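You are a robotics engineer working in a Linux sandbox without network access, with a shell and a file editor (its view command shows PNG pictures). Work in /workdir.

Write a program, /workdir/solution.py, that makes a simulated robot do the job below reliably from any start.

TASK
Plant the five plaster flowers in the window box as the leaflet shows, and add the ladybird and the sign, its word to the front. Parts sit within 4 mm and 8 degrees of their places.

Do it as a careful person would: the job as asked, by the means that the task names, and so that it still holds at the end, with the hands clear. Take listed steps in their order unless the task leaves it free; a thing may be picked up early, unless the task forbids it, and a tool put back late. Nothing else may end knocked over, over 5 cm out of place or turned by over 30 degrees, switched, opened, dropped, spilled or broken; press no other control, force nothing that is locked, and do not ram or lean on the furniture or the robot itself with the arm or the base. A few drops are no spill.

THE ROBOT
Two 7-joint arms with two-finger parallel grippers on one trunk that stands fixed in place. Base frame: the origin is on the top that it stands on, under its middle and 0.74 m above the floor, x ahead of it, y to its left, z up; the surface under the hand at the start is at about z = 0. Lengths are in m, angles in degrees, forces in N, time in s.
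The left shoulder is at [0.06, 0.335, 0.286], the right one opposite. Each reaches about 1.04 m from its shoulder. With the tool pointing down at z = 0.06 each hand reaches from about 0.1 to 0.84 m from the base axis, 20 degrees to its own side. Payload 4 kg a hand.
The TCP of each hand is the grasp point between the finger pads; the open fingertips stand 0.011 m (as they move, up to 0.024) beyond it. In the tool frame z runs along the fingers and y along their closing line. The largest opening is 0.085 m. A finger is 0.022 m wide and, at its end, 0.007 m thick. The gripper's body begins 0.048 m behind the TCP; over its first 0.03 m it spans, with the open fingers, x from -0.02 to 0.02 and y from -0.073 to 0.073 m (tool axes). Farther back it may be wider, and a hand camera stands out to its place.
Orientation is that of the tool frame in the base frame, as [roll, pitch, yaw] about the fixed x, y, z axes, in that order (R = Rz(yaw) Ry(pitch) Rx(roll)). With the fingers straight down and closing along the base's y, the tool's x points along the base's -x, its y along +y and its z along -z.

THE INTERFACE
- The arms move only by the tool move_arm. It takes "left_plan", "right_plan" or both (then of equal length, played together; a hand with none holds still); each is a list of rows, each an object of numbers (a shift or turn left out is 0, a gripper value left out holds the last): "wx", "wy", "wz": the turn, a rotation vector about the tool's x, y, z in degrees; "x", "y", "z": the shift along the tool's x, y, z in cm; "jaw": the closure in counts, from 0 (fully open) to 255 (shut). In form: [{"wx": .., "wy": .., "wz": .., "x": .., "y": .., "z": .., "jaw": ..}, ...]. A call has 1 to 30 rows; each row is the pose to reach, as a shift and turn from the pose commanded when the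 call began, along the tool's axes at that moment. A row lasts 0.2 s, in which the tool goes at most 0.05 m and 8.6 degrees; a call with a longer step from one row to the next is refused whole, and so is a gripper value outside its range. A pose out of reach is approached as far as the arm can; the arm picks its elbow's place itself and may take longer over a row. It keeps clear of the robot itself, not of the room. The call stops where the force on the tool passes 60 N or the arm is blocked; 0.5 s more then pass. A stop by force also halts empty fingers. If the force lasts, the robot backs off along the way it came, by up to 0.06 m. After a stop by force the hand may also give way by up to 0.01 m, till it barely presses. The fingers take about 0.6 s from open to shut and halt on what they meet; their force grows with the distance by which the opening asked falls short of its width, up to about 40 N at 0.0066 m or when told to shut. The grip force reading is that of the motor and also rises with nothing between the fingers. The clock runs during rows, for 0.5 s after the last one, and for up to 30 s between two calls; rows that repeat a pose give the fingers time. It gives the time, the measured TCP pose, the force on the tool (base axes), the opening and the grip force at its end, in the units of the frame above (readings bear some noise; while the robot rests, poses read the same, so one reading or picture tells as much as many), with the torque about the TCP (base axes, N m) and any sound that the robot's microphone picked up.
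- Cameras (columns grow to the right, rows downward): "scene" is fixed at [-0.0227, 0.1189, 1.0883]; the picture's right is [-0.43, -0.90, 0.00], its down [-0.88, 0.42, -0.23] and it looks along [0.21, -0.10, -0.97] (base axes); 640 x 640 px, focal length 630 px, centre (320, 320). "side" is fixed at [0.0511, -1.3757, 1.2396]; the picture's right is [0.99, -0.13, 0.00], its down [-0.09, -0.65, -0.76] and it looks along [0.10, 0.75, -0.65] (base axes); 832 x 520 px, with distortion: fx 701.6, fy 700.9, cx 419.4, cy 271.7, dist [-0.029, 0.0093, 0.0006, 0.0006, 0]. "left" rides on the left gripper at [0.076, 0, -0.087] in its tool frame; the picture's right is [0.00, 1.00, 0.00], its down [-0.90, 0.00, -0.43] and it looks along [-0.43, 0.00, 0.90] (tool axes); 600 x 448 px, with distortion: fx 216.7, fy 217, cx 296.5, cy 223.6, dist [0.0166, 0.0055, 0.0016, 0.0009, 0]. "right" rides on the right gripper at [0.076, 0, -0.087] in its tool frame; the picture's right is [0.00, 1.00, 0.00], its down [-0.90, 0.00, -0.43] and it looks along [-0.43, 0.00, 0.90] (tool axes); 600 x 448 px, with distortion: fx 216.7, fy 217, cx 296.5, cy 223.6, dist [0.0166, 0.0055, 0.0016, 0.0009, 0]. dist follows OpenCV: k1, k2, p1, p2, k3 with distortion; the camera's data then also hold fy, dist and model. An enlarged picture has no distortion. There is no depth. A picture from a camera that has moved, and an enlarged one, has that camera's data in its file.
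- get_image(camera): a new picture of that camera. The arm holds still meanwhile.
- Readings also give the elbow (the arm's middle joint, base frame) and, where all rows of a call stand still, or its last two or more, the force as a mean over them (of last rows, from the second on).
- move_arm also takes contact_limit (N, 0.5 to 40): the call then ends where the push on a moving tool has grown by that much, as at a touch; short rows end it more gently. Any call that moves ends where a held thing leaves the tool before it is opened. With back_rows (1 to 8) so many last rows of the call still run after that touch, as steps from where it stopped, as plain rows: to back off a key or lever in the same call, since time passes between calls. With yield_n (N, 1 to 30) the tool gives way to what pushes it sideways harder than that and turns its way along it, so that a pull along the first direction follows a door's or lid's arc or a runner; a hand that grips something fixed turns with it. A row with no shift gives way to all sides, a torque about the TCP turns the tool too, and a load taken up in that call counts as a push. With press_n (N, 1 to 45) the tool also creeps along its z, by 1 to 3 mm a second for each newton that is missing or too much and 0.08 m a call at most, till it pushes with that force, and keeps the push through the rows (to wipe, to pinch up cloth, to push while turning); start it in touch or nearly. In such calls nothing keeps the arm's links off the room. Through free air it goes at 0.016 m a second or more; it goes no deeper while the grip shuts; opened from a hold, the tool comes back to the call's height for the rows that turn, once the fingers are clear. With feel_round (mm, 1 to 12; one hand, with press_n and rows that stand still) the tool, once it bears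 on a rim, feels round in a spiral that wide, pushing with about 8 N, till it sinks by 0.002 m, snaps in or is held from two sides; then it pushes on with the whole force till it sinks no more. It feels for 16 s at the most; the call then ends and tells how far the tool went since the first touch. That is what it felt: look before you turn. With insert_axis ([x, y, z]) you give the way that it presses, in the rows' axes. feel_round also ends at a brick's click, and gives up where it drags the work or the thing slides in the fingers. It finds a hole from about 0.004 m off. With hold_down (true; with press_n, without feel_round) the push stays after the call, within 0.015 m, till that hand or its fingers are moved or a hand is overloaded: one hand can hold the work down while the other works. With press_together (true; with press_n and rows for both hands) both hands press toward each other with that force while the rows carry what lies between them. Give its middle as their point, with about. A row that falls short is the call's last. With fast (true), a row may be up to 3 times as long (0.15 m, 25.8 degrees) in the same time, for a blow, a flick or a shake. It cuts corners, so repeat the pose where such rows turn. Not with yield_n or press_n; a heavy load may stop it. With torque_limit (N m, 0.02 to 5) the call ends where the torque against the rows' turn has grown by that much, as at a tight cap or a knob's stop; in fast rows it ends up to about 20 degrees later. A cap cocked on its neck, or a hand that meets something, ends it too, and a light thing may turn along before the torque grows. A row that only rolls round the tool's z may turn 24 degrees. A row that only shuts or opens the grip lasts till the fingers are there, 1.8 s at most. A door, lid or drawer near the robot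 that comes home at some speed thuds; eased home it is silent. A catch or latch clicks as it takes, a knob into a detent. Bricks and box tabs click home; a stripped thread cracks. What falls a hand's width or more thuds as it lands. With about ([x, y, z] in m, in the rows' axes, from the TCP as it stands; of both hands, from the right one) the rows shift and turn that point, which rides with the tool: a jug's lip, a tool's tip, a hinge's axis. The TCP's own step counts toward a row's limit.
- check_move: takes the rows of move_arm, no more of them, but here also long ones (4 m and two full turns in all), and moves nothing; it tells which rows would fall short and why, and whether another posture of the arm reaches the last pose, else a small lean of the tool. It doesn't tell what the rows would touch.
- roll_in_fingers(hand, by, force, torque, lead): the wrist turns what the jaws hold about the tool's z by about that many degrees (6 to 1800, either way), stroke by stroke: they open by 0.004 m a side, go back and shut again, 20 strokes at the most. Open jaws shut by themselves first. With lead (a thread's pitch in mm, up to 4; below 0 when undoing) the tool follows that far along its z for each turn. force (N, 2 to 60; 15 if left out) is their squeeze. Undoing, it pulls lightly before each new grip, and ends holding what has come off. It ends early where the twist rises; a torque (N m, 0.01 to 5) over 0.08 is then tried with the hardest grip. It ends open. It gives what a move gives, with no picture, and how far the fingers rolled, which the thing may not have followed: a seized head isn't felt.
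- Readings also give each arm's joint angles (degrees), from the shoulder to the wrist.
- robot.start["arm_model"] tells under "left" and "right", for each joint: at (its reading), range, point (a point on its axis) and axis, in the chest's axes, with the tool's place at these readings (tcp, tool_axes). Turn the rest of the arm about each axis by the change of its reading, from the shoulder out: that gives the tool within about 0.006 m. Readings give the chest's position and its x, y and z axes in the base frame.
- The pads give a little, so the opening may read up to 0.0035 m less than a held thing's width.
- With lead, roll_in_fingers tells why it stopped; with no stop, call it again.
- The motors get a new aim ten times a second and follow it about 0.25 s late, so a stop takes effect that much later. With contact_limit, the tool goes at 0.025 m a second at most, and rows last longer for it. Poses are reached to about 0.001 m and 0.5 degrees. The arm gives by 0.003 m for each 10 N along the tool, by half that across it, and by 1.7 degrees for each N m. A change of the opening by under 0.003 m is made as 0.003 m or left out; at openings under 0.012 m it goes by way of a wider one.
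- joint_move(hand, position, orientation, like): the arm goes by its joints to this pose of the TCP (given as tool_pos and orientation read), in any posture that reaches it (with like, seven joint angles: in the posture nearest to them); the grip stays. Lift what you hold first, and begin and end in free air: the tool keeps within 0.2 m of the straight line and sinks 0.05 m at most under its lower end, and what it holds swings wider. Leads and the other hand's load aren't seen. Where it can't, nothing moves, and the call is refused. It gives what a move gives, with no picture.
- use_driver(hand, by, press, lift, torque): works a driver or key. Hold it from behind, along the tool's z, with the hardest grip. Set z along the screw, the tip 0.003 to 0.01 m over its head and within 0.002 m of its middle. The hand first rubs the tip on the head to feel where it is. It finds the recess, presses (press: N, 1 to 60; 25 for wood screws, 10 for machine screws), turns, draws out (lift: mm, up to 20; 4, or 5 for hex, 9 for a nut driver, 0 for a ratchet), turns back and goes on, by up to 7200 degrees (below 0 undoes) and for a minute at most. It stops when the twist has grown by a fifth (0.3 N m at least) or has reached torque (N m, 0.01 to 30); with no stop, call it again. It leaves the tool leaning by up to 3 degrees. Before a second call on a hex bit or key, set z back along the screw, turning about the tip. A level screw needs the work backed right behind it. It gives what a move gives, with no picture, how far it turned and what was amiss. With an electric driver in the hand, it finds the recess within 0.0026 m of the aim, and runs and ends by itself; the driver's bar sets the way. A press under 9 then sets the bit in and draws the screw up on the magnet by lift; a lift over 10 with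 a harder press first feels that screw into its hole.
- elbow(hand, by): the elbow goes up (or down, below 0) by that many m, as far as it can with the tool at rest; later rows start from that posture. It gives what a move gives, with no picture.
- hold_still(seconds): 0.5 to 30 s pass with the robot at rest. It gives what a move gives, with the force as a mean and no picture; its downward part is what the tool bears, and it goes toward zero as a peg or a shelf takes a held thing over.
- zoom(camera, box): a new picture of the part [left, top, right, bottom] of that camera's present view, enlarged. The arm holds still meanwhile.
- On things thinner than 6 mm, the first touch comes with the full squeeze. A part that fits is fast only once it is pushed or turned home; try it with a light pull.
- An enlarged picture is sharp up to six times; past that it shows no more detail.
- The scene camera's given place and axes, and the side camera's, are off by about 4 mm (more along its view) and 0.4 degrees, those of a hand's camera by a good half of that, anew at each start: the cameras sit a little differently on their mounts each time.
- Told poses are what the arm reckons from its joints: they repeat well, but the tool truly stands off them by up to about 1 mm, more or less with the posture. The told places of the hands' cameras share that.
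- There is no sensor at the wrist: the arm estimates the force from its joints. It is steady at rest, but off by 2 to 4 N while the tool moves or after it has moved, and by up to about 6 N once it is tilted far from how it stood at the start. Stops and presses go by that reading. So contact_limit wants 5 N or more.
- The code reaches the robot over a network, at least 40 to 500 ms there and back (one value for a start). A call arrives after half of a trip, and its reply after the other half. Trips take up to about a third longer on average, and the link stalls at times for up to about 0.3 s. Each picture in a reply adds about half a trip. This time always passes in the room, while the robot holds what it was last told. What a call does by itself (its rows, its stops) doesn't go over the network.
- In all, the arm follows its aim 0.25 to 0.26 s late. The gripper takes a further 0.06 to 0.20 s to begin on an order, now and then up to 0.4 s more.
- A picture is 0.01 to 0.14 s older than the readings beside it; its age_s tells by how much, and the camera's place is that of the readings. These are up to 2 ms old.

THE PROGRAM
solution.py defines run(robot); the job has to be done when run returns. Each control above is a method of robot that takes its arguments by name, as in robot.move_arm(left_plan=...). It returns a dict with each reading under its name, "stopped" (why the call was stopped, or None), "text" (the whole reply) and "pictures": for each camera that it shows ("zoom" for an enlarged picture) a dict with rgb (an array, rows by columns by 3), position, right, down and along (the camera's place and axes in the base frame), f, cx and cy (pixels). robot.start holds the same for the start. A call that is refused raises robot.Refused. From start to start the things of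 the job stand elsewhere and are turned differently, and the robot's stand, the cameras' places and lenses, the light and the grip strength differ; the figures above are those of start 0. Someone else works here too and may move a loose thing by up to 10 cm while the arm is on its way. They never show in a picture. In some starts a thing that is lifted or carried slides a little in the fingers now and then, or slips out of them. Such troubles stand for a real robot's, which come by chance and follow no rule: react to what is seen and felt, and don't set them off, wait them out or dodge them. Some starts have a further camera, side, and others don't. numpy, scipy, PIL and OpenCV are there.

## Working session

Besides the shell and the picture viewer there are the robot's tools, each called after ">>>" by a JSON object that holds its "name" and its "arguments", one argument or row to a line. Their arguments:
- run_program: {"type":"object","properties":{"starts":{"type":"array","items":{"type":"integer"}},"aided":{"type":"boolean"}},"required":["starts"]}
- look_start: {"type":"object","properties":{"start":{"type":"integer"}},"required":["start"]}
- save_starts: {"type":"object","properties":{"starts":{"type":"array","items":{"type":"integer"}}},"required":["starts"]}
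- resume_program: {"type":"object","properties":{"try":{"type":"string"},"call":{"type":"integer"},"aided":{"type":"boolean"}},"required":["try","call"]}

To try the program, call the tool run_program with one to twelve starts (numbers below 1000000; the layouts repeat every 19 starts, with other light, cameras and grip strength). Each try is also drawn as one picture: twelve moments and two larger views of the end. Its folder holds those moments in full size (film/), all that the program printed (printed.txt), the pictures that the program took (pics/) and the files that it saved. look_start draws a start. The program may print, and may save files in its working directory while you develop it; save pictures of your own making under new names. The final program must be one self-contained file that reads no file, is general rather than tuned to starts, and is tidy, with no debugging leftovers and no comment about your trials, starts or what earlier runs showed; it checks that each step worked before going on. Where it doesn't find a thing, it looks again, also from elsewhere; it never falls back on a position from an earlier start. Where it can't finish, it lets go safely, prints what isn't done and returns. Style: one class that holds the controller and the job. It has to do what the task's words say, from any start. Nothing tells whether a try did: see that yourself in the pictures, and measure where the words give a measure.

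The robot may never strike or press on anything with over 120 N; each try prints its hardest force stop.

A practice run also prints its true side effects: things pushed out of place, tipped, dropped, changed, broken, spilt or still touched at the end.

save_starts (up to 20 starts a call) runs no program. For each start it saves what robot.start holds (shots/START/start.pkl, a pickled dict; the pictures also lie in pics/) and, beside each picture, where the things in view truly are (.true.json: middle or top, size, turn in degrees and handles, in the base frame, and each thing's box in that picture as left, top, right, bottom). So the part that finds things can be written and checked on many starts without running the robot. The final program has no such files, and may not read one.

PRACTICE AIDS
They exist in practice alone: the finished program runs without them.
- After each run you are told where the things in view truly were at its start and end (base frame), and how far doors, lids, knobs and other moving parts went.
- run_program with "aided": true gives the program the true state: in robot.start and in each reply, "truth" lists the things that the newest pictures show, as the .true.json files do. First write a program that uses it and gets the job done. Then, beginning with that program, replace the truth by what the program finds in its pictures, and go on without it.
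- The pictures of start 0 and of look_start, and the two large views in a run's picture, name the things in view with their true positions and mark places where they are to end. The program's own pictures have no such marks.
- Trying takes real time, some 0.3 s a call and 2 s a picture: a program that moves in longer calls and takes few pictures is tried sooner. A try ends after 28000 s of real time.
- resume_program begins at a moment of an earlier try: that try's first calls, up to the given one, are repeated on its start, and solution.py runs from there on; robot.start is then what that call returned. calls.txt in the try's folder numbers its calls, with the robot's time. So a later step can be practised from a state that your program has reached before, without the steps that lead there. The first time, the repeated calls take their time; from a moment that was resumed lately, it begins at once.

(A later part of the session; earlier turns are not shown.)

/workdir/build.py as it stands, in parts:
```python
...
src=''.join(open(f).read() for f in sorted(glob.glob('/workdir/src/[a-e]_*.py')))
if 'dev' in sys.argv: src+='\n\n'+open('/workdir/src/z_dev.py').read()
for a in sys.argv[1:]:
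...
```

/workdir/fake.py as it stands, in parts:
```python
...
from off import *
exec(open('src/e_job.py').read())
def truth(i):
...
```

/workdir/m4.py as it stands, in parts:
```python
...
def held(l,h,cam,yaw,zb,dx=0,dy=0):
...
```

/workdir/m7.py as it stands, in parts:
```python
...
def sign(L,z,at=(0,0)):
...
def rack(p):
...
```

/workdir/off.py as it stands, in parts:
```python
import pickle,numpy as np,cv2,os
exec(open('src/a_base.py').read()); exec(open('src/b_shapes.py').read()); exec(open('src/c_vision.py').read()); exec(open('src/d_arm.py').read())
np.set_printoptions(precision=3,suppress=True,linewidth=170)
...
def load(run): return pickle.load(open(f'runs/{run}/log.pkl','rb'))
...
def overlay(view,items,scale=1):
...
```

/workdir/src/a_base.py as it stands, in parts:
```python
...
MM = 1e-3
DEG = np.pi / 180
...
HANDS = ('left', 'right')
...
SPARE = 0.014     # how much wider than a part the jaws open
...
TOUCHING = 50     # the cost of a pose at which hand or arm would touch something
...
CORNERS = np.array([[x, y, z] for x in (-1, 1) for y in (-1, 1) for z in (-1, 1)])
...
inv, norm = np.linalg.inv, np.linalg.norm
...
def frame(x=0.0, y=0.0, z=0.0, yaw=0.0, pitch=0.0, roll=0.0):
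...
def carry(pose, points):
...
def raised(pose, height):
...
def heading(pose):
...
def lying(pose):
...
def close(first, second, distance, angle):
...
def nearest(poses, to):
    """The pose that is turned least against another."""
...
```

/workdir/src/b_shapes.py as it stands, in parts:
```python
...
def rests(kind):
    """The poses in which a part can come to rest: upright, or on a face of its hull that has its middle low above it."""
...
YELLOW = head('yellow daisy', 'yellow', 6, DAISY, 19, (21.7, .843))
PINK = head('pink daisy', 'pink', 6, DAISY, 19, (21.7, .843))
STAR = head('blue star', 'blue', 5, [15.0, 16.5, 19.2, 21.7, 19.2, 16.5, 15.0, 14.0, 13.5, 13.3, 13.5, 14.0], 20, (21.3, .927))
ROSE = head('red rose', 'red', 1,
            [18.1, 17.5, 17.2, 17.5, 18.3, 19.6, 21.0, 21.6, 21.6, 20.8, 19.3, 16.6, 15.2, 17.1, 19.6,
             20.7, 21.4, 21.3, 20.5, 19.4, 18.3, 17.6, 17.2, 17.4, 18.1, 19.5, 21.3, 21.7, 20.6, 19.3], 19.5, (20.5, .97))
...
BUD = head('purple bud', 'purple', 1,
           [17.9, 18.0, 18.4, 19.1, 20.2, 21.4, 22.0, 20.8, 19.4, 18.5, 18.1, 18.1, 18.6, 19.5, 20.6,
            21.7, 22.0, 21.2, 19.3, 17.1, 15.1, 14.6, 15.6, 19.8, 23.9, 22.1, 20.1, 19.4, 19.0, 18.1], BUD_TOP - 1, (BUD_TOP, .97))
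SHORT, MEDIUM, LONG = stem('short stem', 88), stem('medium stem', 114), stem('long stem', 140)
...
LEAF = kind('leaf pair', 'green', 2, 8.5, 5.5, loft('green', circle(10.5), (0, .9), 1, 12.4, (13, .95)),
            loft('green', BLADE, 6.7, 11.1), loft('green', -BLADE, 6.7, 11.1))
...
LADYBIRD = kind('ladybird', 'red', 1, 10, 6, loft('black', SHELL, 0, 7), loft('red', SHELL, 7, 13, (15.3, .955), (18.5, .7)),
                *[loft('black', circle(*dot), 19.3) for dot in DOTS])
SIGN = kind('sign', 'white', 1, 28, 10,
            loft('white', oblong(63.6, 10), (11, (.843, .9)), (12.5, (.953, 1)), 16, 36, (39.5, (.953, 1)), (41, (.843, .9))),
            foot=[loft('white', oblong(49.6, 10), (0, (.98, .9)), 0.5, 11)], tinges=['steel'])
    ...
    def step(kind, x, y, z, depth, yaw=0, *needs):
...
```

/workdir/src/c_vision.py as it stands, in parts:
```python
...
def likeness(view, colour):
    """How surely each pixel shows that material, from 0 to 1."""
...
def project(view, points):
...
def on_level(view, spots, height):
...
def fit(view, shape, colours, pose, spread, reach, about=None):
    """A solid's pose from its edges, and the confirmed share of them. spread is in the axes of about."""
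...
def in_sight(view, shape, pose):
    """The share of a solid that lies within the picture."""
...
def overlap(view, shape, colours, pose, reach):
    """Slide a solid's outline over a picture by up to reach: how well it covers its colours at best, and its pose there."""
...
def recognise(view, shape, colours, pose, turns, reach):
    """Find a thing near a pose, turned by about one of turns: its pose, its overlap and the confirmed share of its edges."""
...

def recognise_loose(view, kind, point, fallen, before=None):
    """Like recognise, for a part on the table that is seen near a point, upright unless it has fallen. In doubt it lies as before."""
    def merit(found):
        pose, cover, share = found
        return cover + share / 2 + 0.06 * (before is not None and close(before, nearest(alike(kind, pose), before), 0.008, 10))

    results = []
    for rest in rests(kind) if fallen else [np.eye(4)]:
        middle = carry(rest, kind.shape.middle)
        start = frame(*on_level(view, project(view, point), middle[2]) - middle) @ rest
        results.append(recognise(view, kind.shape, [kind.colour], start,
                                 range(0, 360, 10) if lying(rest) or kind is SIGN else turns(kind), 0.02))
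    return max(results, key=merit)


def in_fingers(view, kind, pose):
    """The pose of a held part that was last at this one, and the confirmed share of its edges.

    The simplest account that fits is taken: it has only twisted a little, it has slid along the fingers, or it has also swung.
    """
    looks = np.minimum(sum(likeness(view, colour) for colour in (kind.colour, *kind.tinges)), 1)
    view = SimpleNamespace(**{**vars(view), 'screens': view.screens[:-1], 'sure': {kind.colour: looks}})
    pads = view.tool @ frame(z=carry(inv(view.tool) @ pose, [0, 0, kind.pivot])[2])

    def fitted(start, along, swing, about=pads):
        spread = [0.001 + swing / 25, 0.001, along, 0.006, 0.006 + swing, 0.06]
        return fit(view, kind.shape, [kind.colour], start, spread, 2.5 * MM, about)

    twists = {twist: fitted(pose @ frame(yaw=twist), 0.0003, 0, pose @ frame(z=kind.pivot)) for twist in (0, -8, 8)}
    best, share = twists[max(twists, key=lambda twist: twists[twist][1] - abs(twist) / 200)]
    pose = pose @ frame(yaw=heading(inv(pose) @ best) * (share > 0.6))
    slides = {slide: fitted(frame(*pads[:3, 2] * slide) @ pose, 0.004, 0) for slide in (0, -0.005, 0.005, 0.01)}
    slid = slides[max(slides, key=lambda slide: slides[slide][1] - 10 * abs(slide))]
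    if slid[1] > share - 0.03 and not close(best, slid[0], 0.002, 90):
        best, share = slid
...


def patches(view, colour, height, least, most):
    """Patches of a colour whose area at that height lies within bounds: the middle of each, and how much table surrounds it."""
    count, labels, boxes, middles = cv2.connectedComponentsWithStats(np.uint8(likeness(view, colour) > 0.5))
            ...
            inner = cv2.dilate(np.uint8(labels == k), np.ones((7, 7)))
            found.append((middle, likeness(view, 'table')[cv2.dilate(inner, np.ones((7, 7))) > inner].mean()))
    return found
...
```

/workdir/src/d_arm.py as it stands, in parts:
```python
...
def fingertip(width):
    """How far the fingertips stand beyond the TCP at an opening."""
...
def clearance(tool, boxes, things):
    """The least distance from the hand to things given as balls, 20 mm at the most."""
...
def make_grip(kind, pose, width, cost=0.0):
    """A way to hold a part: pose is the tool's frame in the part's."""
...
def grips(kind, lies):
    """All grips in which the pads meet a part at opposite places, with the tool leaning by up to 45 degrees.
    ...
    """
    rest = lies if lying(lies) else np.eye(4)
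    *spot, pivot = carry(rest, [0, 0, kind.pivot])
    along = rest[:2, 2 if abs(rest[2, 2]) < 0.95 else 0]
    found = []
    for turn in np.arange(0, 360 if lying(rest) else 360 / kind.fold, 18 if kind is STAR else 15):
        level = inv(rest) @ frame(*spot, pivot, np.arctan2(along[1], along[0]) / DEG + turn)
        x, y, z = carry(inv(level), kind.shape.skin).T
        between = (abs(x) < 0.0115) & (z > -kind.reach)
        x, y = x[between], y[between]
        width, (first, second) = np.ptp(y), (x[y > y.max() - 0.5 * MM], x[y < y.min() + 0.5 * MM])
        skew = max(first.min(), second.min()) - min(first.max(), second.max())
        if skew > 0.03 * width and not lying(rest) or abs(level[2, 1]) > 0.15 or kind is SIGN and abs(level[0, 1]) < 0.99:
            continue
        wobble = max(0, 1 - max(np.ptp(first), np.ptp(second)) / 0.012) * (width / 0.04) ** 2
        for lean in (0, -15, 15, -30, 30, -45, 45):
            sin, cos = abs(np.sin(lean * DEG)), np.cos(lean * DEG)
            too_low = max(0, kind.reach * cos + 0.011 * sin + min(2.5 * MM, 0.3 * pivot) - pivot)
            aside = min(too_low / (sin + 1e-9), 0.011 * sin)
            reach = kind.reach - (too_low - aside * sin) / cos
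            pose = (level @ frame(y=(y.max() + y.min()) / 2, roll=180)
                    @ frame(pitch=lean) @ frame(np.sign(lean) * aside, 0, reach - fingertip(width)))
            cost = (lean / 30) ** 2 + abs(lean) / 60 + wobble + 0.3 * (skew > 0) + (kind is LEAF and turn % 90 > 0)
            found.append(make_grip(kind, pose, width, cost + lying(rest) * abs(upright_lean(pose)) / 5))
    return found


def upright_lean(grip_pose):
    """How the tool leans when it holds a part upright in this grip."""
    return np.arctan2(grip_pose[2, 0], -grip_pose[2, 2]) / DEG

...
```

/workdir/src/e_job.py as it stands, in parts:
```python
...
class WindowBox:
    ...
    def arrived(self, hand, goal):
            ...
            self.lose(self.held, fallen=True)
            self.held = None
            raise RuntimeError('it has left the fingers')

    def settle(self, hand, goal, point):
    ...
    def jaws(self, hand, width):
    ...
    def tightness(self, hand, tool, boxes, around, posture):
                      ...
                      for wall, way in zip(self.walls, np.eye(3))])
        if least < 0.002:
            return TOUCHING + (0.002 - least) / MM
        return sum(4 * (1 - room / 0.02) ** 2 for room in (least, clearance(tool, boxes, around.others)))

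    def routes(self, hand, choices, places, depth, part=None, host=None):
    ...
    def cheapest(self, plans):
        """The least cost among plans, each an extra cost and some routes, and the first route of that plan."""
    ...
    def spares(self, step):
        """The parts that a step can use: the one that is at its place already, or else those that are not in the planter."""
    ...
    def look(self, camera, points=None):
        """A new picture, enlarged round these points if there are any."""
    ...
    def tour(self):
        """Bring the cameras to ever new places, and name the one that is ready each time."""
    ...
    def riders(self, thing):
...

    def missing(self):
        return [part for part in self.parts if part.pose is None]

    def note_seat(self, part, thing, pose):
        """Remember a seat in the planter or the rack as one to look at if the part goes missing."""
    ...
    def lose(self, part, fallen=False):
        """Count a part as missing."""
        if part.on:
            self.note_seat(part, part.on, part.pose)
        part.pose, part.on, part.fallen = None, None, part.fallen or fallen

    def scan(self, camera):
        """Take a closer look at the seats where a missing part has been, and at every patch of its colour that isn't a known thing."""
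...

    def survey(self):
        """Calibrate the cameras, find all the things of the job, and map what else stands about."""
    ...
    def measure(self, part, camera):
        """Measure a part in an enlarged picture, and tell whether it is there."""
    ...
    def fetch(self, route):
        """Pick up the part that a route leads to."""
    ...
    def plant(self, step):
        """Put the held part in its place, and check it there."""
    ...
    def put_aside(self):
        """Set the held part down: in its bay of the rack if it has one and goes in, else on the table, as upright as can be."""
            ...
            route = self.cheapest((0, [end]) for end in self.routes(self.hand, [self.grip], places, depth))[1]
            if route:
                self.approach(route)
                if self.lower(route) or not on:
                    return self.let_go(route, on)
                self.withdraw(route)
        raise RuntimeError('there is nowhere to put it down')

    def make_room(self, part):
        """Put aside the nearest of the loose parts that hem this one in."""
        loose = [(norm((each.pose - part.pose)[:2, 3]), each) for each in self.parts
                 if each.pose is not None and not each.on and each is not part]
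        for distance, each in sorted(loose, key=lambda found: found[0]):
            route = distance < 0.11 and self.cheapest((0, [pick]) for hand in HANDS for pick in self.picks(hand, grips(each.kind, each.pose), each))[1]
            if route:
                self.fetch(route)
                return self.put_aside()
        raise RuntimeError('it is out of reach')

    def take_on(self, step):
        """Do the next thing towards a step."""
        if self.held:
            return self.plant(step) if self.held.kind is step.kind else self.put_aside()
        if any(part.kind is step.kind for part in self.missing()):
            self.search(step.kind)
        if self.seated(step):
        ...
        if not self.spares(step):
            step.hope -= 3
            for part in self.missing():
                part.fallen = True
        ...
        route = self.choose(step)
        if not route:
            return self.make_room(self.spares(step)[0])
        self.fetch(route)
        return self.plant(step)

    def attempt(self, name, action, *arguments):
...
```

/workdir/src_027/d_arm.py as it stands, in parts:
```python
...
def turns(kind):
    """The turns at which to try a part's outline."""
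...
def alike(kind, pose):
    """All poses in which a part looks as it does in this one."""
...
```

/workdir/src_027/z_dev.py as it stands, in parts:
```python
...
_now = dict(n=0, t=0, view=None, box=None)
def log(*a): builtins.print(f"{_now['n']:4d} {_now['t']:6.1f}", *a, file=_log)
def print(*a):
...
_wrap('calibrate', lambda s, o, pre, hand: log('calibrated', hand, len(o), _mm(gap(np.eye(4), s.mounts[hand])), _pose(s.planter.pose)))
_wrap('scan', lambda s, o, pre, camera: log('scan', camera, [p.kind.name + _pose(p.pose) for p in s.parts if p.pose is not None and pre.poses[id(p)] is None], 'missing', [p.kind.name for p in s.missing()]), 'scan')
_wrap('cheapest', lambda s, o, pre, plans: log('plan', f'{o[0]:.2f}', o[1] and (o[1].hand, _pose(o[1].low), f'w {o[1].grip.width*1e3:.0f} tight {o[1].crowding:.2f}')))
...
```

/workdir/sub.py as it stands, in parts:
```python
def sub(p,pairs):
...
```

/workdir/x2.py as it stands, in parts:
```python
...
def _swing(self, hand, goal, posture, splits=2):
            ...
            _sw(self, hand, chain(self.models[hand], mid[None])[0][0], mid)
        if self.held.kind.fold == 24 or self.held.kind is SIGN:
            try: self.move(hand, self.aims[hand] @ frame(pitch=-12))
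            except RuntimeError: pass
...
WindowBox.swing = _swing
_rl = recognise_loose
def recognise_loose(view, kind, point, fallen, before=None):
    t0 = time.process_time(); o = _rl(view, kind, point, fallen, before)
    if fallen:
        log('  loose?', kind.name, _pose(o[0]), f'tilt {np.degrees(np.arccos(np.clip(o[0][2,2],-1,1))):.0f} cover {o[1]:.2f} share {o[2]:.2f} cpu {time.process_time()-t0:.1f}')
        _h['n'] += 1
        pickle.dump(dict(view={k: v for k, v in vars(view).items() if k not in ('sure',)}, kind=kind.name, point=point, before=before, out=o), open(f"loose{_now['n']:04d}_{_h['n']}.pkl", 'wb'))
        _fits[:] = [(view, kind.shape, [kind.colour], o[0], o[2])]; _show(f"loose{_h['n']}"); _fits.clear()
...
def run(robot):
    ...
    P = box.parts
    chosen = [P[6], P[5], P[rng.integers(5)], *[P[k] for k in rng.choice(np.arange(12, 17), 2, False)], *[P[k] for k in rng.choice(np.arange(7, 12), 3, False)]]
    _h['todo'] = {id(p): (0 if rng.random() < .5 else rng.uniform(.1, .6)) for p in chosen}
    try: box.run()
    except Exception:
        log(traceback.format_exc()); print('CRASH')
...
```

```bash
cd /workdir && cp -r src src_028 && python - <<'E'
from sub import *
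p='src/c_vision.py'
sub(p,[(between(p,'def recognise_loose(','def in_fingers('),'''def recognise_fallen(view, kind, point, floors, before=None):
    """Like recognise, for a part that is seen near a point and lies or leans anyhow at one of the heights in floors.

    In doubt it is taken to lie as before.
    """
    def merit(found):
        pose, cover, share = found
        return cover + share / 2 + 0.06 * (before is not None and close(before, nearest(alike(kind, pose), before), 0.008, 10))

    def leaning(pose):
        for reach in (8 * MM, 3 * MM):
            pose, share = fit(view, kind.shape, [kind.colour], pose, [0.008] * 3 + [0.3] * 3, reach, frame(*carry(pose, kind.shape.middle)))
        return pose, overlap(view, kind.shape, [kind.colour], pose, 0)[0] - 0.1, share

    results = []
    for rest in [raised(rest, floor) for rest in rests(kind) for floor in floors]:
        middle = carry(rest, kind.shape.middle)
        start = frame(*on_level(view, project(view, point), middle[2]) - middle) @ rest
        results.append(recognise(view, kind.shape, [kind.colour], start,
                                 range(0, 360, 10) if lying(rest) or kind is SIGN else turns(kind), 0.02))
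    starts = [pose for pose, _, _ in sorted(results, key=merit)[-4:]] + [before] * (before is not None)
    return max(results + [leaning(pose) for pose in starts], key=merit)


'''),
('def patches(view, colour, height, least, most):\n    """Patches of a colour whose area at that height lies within bounds: the middle of each, and how much table surrounds it."""',
 'def patches(view, colour, height, least, most, grounds=(\'table\',)):\n    """Patches of a colour whose area at that height lies within bounds: the middle of each, and how much ground surrounds it."""'),
("""            found.append((middle, likeness(view, 'table')[cv2.dilate(inner, np.ones((7, 7))) > inner].mean()))""",
"""            around = cv2.dilate(inner, np.ones((7, 7))) > inner
            found.append((middle, sum(likeness(view, ground)[around].mean() for ground in grounds)))""")])
p='src/d_arm.py'
sub(p,[(between(p,'    rest = lies if lying(lies)','def upright_lean('),'''    rest = lies if lying(lies) else np.eye(4)
    pivot, along = carry(rest, [0, 0, kind.pivot]), rest[:2, 2 if abs(rest[2, 2]) < 0.95 else 0]
    height = pivot[2] - carry(rest, kind.shape.skin)[:, 2].min()
    found = []
    for turn in np.arange(0, 360 if lying(rest) else 360 / kind.fold, 18 if kind is STAR else 15):
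        level = inv(rest) @ frame(*pivot, np.arctan2(along[1], along[0]) / DEG + turn)
        x, y, z = carry(inv(level), kind.shape.skin).T
        between = (abs(x) < 0.0115) & (z > -kind.reach)
        x, y = x[between], y[between]
        width, (first, second) = np.ptp(y), (x[y > y.max() - 0.5 * MM], x[y < y.min() + 0.5 * MM])
        skew = max(first.min(), second.min()) - min(first.max(), second.max())
        if width > 0.068 or skew > (0.3 if lying(rest) else 0.03) * width or kind is SIGN and abs(level[1, 1]) > 0.2:
            continue
        wobble = max(0, 1 - max(np.ptp(first), np.ptp(second)) / 0.012) * (width / 0.04) ** 2
        for lean in (0, -15, 15, -30, 30, -45, 45):
            sin, cos = abs(np.sin(lean * DEG)), np.cos(lean * DEG)
            too_low = max(0, kind.reach * cos + 0.011 * sin + min(2.5 * MM, 0.3 * height) - height)
            aside = min(too_low / (sin + 1e-9), 0.011 * sin)
            reach = kind.reach - (too_low - aside * sin) / cos
            pose = (level @ frame(y=(y.max() + y.min()) / 2, roll=180)
                    @ frame(pitch=lean) @ frame(np.sign(lean) * aside, 0, reach - fingertip(width)))
            cost = (lean / 30) ** 2 + abs(lean) / 60 + wobble + 0.3 * (skew > 0) + (kind is LEAF and turn % 90 > 0)
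            if lying(rest):
                cost += 10 * max(skew, 0) / width + (abs(upright_lean(pose)) / 5 if abs(level[2, 1]) < 0.15 else 40)
            found.append(make_grip(kind, pose, width, cost))
    return found


''')])
p='src/e_job.py'
sub(p,[("""        if least < 0.002:
            return TOUCHING + (0.002 - least) / MM
        return sum(4 * (1 - room / 0.02) ** 2 for room in (least, clearance(tool, boxes, around.others)))
""","""        unknown = clearance(tool, boxes, around.others)
        too_near = max(0.002 - least, -0.008 - unknown)    # what isn't known is mapped larger than it is
        return TOUCHING + too_near / MM if too_near > 0 else sum(4 * (1 - room / 0.02) ** 2 for room in (least, unknown))
"""),
(between(p,'    def missing(self):','    def note_seat('),'''    def missing(self, kind=None):
        return [part for part in self.parts if part.pose is None and kind in (None, part.kind)]

'''),
(between(p,'    def scan(self, camera):','    def survey('),'''    def back_in_seat(self, part, camera):
        """Look for a missing part in the seats where it has been, unless another has taken them."""
        for thing, seat in part.seats.values():
            seat = thing.pose @ seat
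            taken = any(each.kind is part.kind and close(seat, each.pose, 0.012, 360) for each in self.riders(thing))
            if not taken and in_sight(self.views[camera], part.kind.shown, seat) > 0.95:
                part.on, part.pose = thing, seat
                if self.measure(part, camera) and close(seat, part.pose, 0.012, 360):
                    return
                part.on = part.pose = None

    def floors(self, view, point):
        """The heights at which something may lie that is seen in the direction of a point: on the table, the planter or the rack."""
        heights, outside = [], np.inf
        for thing in (self.planter, self.rack):
            corner = thing.shape.skin.max(0)
            beyond = (abs(carry(inv(thing.pose), on_level(view, project(view, point), corner[2] + 0.01))) - corner)[:2].max()
            heights, outside = heights + [corner[2]] * int(beyond < 0.02), min(outside, beyond)
        return heights + [0] * int(outside > -0.02)

    def identify(self, parts, camera, point):
        """Take a closer look at a spot, and note it if one of these missing parts lies there."""
        size = max(np.ptp(part.kind.shape.skin, axis=0).max() for part in parts)
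        view = self.look(camera, point + max(0.045, 0.7 * size) * CORNERS * [1, 1, 0.3])
        for part in parts:
            kind = part.kind
            if part.fallen:
                pose, cover, share = recognise_fallen(view, kind, point, self.floors(view, point))
            else:
                pose, cover, share = recognise(view, kind.shape, [kind.colour], frame(*point[:2]), turns(kind), 0.015)
            if cover > (0.5 if kind is SIGN else 0.72) and share > 0.65 and in_sight(view, kind.shape, pose) > 0.8:
                part.pose = pose
                self.others = self.others[part.fallen | (norm(self.others[:, :2] - pose[:2, 3], axis=1) > 0.045)]
                return

    def scan(self, camera, kind):
        """Look for the missing parts in their seats, and at every patch of their colour that isn't a known thing."""
        view = self.look(camera)
        for part in self.missing(kind):
            self.back_in_seat(part, camera)
        grounds = ['table'] + ['wood', 'soil'] * any(part.fallen for part in self.missing(kind))
        for colour in sorted({part.kind.colour for part in self.missing(kind)}):
            for middle, ground in sorted(patches(view, colour, 0.012, 2e-4, 35e-4, grounds), key=lambda patch: -patch[1]):
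                wanted = {part.kind.name: part for part in self.missing(kind) if part.kind.colour == colour}.values()
                if wanted and ground > 0.2 and not any(
                        cdist([project(view, middle)], project(view, carry(part.pose, part.kind.shape.skin))).min()
                        < (0.006 if part.on else 0.018) * view.focal / norm(middle - view.pose[:3, 3])
                        for part in self.parts if part.pose is not None and part.kind.colour == colour):
                    self.identify(wanted, camera, middle)

    def search(self, kind=None):
        """Look for the missing parts, or those of one kind, from ever more places, till they are found."""
        for camera in self.tour():
            self.scan(camera, kind)
            if not self.missing(kind):
                return

'''),
("""        if part.on:
            pose, _, share = recognise(view, kind.shown, [kind.colour], before, turns(kind), 0.008)
        else:
            pose, _, share = recognise_loose(view, kind, carry(before, kind.shape.middle), part.fallen, before)
""","""        if part.fallen and not part.on:
            middle = carry(before, kind.shape.middle)
            pose, _, share = recognise_fallen(view, kind, middle, self.floors(view, middle), before)
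        else:
            pose, _, share = recognise(view, kind.shown, [kind.colour], before, turns(kind), 0.008 if part.on else 0.02)
"""),
("        if any(part.kind is step.kind for part in self.missing()):\n","        if self.missing(step.kind):\n"),
("""            step.hope -= 3
            for part in self.missing():""","""            step.hope -= 4
            for part in self.missing(step.kind):"""),
])
sub('src/z_dev.py',[("lambda s, o, pre, camera: log('scan'","lambda s, o, pre, camera, kind: log('scan'")])
E
python r1.py | awk '{ if ($1=="tilt") printf "%s:%s ", $2, $NF; else printf "\n%s %s: ", $1,$2 }'
cat > r4.py <<'E'
from off import *
import glob,sys,time
KINDS={k.name:k for k in (YELLOW,PINK,STAR,ROSE,BUD,LEAF,LADYBIRD,SIGN,SHORT,MEDIUM,LONG)}
tiles=[]
for s,n,floors in [(0,196,[.035]),(0,210,[.035]),(2,97,[.035,0]),(4,93,[0,.035]),(4,104,[0]),(9,172,[.035]),(9,181,[.035]),(4,928,[0,.035]),(4,938,[0,.035]),(9,1385,[0,.035]),(9,1388,[0,.035]),(0,1918,[0]),(0,2121,[0]),(0,54,[0]),(0,62,[0]),(2,927,[0])]:
    d=pickle.load(open(glob.glob(f'runs/028_start{s}/loose{n:04d}_*.pkl')[0],'rb')); v=SimpleNamespace(**d['view'],sure={}); kind=KINDS[d['kind']]
    t0=time.time(); pose,cover,share=recognise_fallen(v,kind,d['point'],floors)
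    tilt=np.degrees(np.arccos(pose[2,2])); low=carry(pose,kind.shape.skin)[:,2].min()
    print(s,n,kind.name,carry(pose,kind.shape.middle),f'low {low*1e3:.0f} tilt {tilt:.0f} cover {cover:.2f} share {share:.2f} in {in_sight(v,kind.shape,pose):.2f} t {time.time()-t0:.1f}')
    t=cv2.resize(overlay(v,[(kind.shape,pose,kind.colour)]),(400,300),interpolation=cv2.INTER_AREA); cv2.putText(t,f'{s} {n} {kind.name[:9]} {tilt:.0f} {cover:.2f} {share:.2f}',(2,14),0,.5,(255,255,255)); tiles.append(t)
cv2.imwrite('v/r4.png',np.vstack([np.hstack(tiles[i:i+4]) for i in range(0,len(tiles),4)]))
E
echo; python r4.py
```

```text
yellow daisy: 0:14 180:168 56:168 90:84 
blue star: 0:28 180:140 63:112 48:112 90:56 
red rose: 0:140 180:168 64:168 64:126 61:140 53:168 53:154 90:112 52:168 47:168 47:168 54:168 90:112 49:168 51:168 48:168 90:112 90:112 90:112 90:112 
purple bud: 0:126 178:168 61:140 64:140 60:154 56:168 90:126 90:112 48:168 51:168 44:168 51:154 90:126 47:168 50:168 46:168 
leaf pair: 0:28 180:84 90:56 
ladybird 8: 0:168 180:168 90:112 90:112 90:112 90:112 90:112 90:112 
sign 4: 0:14 90:140 90:140 180:14 
short stem: 0:7 86:42 
medium stem: 0:7 93:14 
long stem: 0:7 92:14 
0 196 sign [0.347 0.187 0.04 ] low 35 tilt 90 cover 0.52 share 0.82 in 1.00 t 1.7
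0 210 sign [0.325 0.198 0.056] low 35 tilt 0 cover 0.34 share 0.07 in 1.00 t 1.7
2 97 sign [0.282 0.325 0.02 ] low -0 tilt 180 cover 0.38 share 0.41 in 1.00 t 2.9
4 93 sign [0.383 0.218 0.005] low -0 tilt 90 cover 0.63 share 0.94 in 1.00 t 3.3
4 104 sign [0.384 0.218 0.005] low -0 tilt 90 cover 0.62 share 0.73 in 1.00 t 1.9
9 172 sign [0.282 0.346 0.05 ] low 33 tilt 46 cover 0.66 share 0.91 in 1.00 t 2.0
9 181 sign [0.258 0.32  0.055] low 35 tilt 0 cover 0.23 share 0.13 in 1.00 t 1.8
4 928 long stem [0.524 0.392 0.007] low -0 tilt 92 cover 0.82 share 0.89 in 0.89 t 0.9
4 938 long stem [0.524 0.393 0.007] low -0 tilt 92 cover 0.53 share 0.96 in 1.00 t 0.9
9 1385 medium stem [0.432 0.372 0.036] low -1 tilt 127 cover 0.70 share 0.97 in 1.00 t 0.9
9 1388 medium stem [0.423 0.369 0.008] low -0 tilt 93 cover 0.39 share 0.95 in 1.00 t 0.9
0 1918 short stem [0.397 0.05  0.008] low 0 tilt 86 cover 0.89 share 0.95 in 1.00 t 0.7
0 2121 yellow daisy [ 0.452 -0.254  0.016] low 0 tilt 56 cover 0.91 share 0.96 in 1.00 t 2.0
0 54 ladybird [ 0.333 -0.536  0.015] low -0 tilt 90 cover 0.83 share 0.40 in 1.00 t 4.1
0 62 ladybird [ 0.313 -0.714  0.019] low 1 tilt 80 cover 0.68 share 0.76 in 0.52 t 4.5
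2 927 red rose [ 0.344 -0.392  0.024] low -0 tilt 90 cover 0.74 share 0.55 in 1.00 t 8.1
```

View /workdir/v/r4.png

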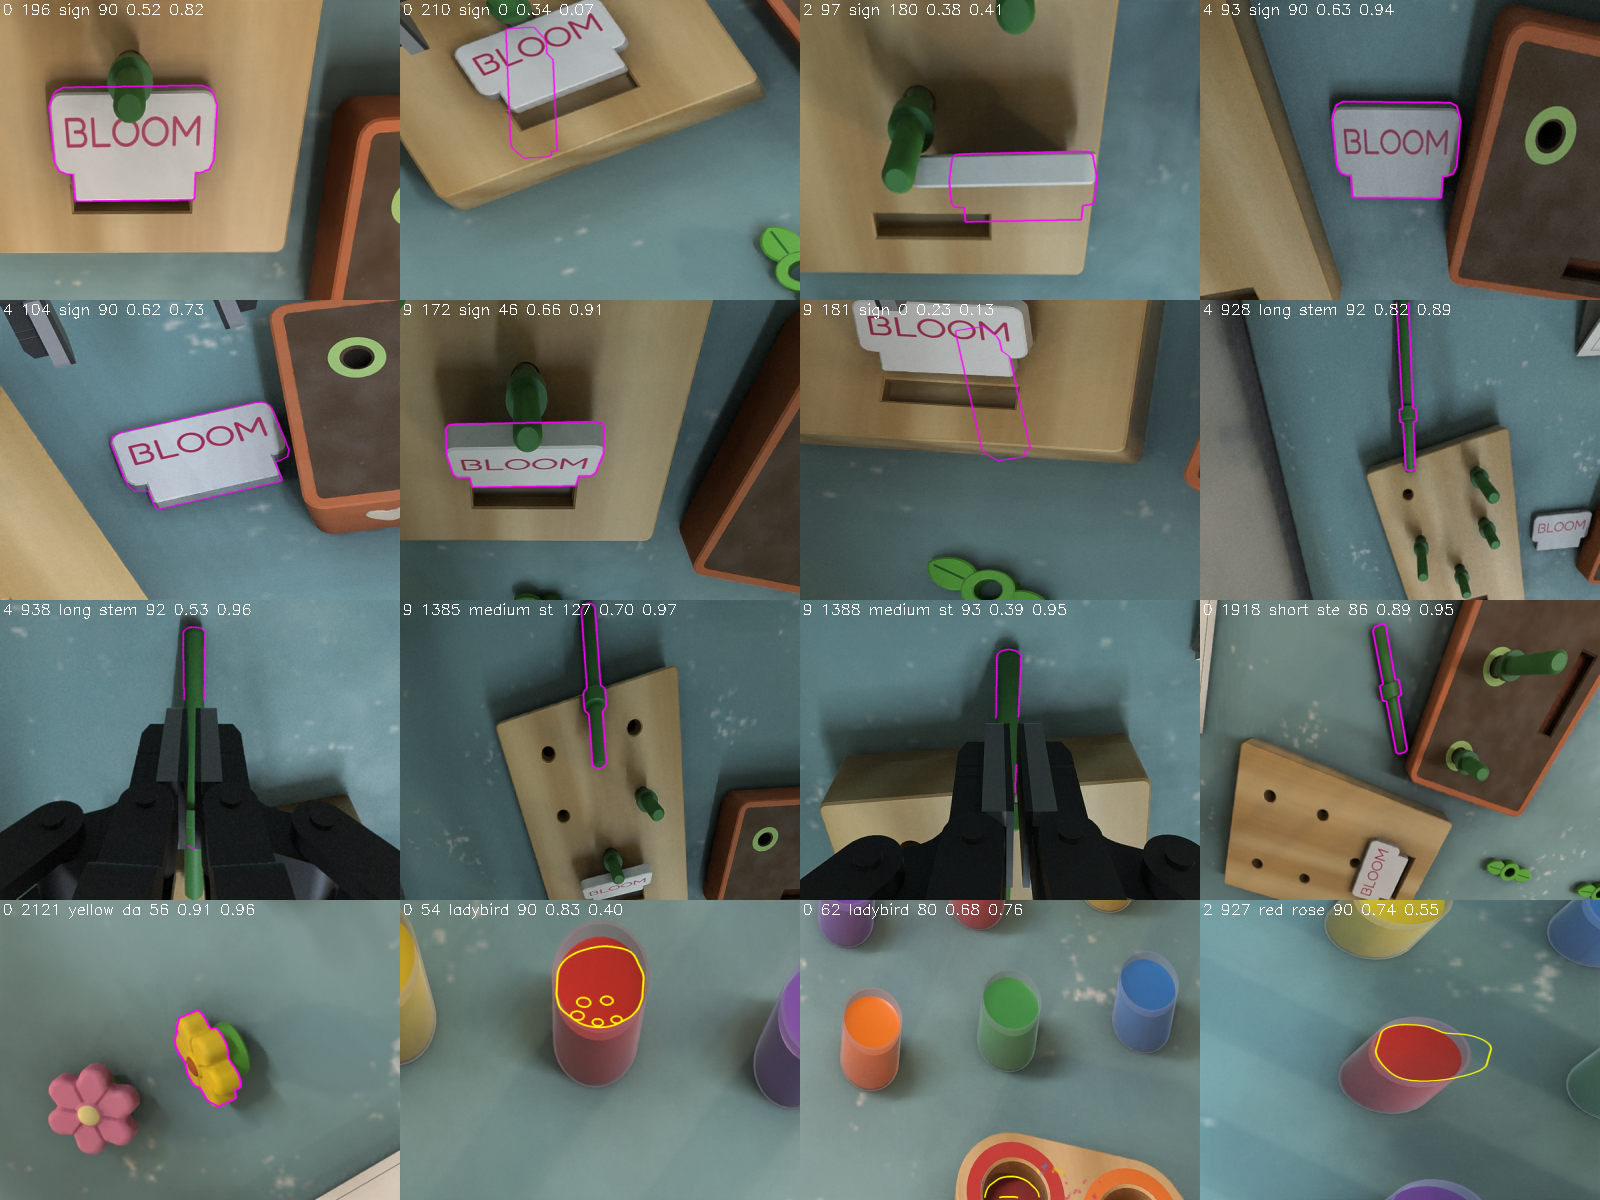

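```bash
cd /workdir && cat > r5.py <<'E'
from off import *
import glob
d=pickle.load(open(glob.glob(f'runs/028_start2/loose0097_*.pkl')[0],'rb')); v=SimpleNamespace(**d['view'],sure={}); kind=SIGN
print(d['point'],project(v,d['point']),v.pose[:3,3])
t=[]
for rest in rests(kind):
    rest=raised(rest,.035); middle=carry(rest,kind.shape.middle)
    start=frame(*on_level(v,project(v,d['point']),middle[2])-middle)@rest
    p,c,s=recognise(v,kind.shape,['white'],start,range(0,360,10),.02); print(carry(p,kind.shape.middle),heading(p),c,s)
    t.append(cv2.resize(overlay(v,[(kind.shape,p,'white')]),(400,300)))
t[2]=cv2.resize(cv2.cvtColor(np.uint8(likeness(v,'white')*255),8),(400,300))
cv2.imwrite('v/r5.png',np.hstack(t))
E
python r5.py
```

```text
[0.286 0.333 0.012] [306.06 250.6 ] [0.412 0.33  0.268]
[0.303 0.333 0.055] 90.19106516257546 0.32814517707053203 0.2111801242236025
[0.283 0.328 0.04 ] -89.354968561381 0.26109182976029116 0.425414364640884
[0.283 0.328 0.04 ] 90.64503143862115 0.26109182976029116 0.425414364640884
[0.299 0.331 0.055] -89.29458004442822 0.3280653547334133 0.4171779141104294
```

View /workdir/v/r5.png

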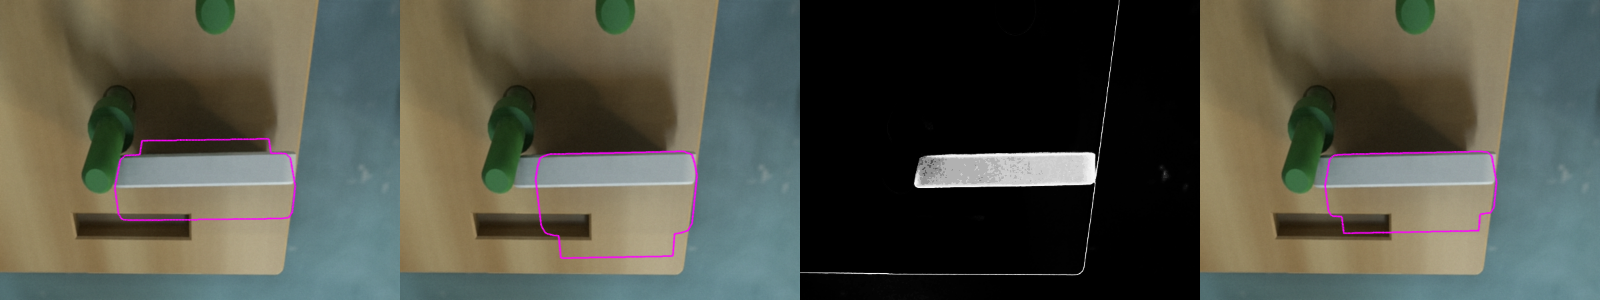

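```bash
cd /workdir && python - <<'E'
from sub import *
p='src/e_job.py'
sub(p,[("""            self.held = None
            raise RuntimeError('it has left the fingers')""","""            self.held = None
            self.jaws(self.hand, self.grip.width + SPARE)
            raise RuntimeError('it has left the fingers')"""),
(between(p,'    def make_room(self','    def take_on('),'''    def make_room(self, part):
        """Put aside the nearest of the loose parts that hem this one in. Tells whether there was one."""
        loose = [(norm((each.pose - part.pose)[:2, 3]), each) for each in self.parts
                 if each.pose is not None and not each.on and each is not part]
        for distance, each in sorted(loose, key=lambda found: found[0]):
            picks = (pick for hand in HANDS for pick in self.picks(hand, grips(each.kind, each.pose), each))
            route = distance < 0.11 and self.cheapest((0, [pick]) for pick in picks)[1]
            if route:
                self.fetch(route)
                self.put_aside()
                return True
        return False

'''),
("""        if not route:
            return self.make_room(self.spares(step)[0])
        self.fetch(route)
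        return self.plant(step)
""","""        if route:
            self.fetch(route)
            self.plant(step)
        elif not self.make_room(self.spares(step)[0]):
            step.hope -= 2
            self.lose(self.spares(step)[0])
            raise RuntimeError('it is out of reach')
        return None
""")])
sub('src/c_vision.py',[("close(before, nearest(alike(kind, pose), before), 0.008, 10))","close(before, nearest(alike(kind, pose), before), 0.015, 10))")])
s=open('x2.py').read()
s=s.replace("_rl = recognise_loose\ndef recognise_loose(view, kind, point, fallen, before=None):\n    t0 = time.process_time(); o = _rl(view, kind, point, fallen, before)\n    if fallen:","_rl = recognise_fallen\ndef recognise_fallen(view, kind, point, floors, before=None):\n    t0 = time.process_time(); o = _rl(view, kind, point, floors, before)\n    if _now['n'] > 800: raise KeyboardInterrupt\n    if o[1] + o[2] < .9: log('  loose-', kind.name)\n    else:")
s=s.replace("before=before, out=o","before=before, floors=floors, out=o").replace("except Exception:","except BaseException:")
s=s.replace("self.held.kind.fold == 24 or self.held.kind is SIGN","self.held.kind.fold == 24 or self.held.kind in (SIGN, LEAF)").replace("self.held.kind in (SIGN, LEAF)","self.held.kind is SIGN or self.held.kind is LEAF").replace("pitch=-12","pitch=-12 - 18 * (self.held.kind is LEAF)")
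s=s.replace("chosen = [P[6], P[5], P[rng.integers(5)], *[P[k] for k in rng.choice(np.arange(12, 17), 2, False)], *[P[k] for k in rng.choice(np.arange(7, 12), 3, False)]]","chosen = [P[5], P[rng.integers(5)], *[P[k] for k in rng.choice(np.arange(12, 17), 2, False)], P[rng.integers(7, 12)]]")
s=s.replace("(0 if rng.random() < .5 else rng.uniform(.1, .6))","(0 if rng.random() < .3 else rng.uniform(.1, .9))")
open('x2.py','w').write(s)
E
rm -f runs/028_start*/loose*[0-9][0-9][0-9].pkl; timeout 500 python fake.py 0 1 7 && python build.py dev x2.py
```

```text
== layout 0 others 9878 lady [ 0.328 -0.317]
  cpu 17 sim 474 []
== layout 1 others 9745 lady [ 0.314 -0.334]
  leaf pair      [l c6.7 t2.6 l15 w56] [l c0.9 t0.9 l15 w57]
  leaf pair      [l c9.6 t1.9 l30 w21] [none] ASIDE [l c0.0 t0.0 l30 w21] [l c1.0 t0.0 l0 w21] [l c0.9 t0.8 l0 w21]
  cpu 17 sim 477 []
== layout 7 others 12534 lady [ 0.216 -0.138]
  cpu 19 sim 504 []
1694 lines
```

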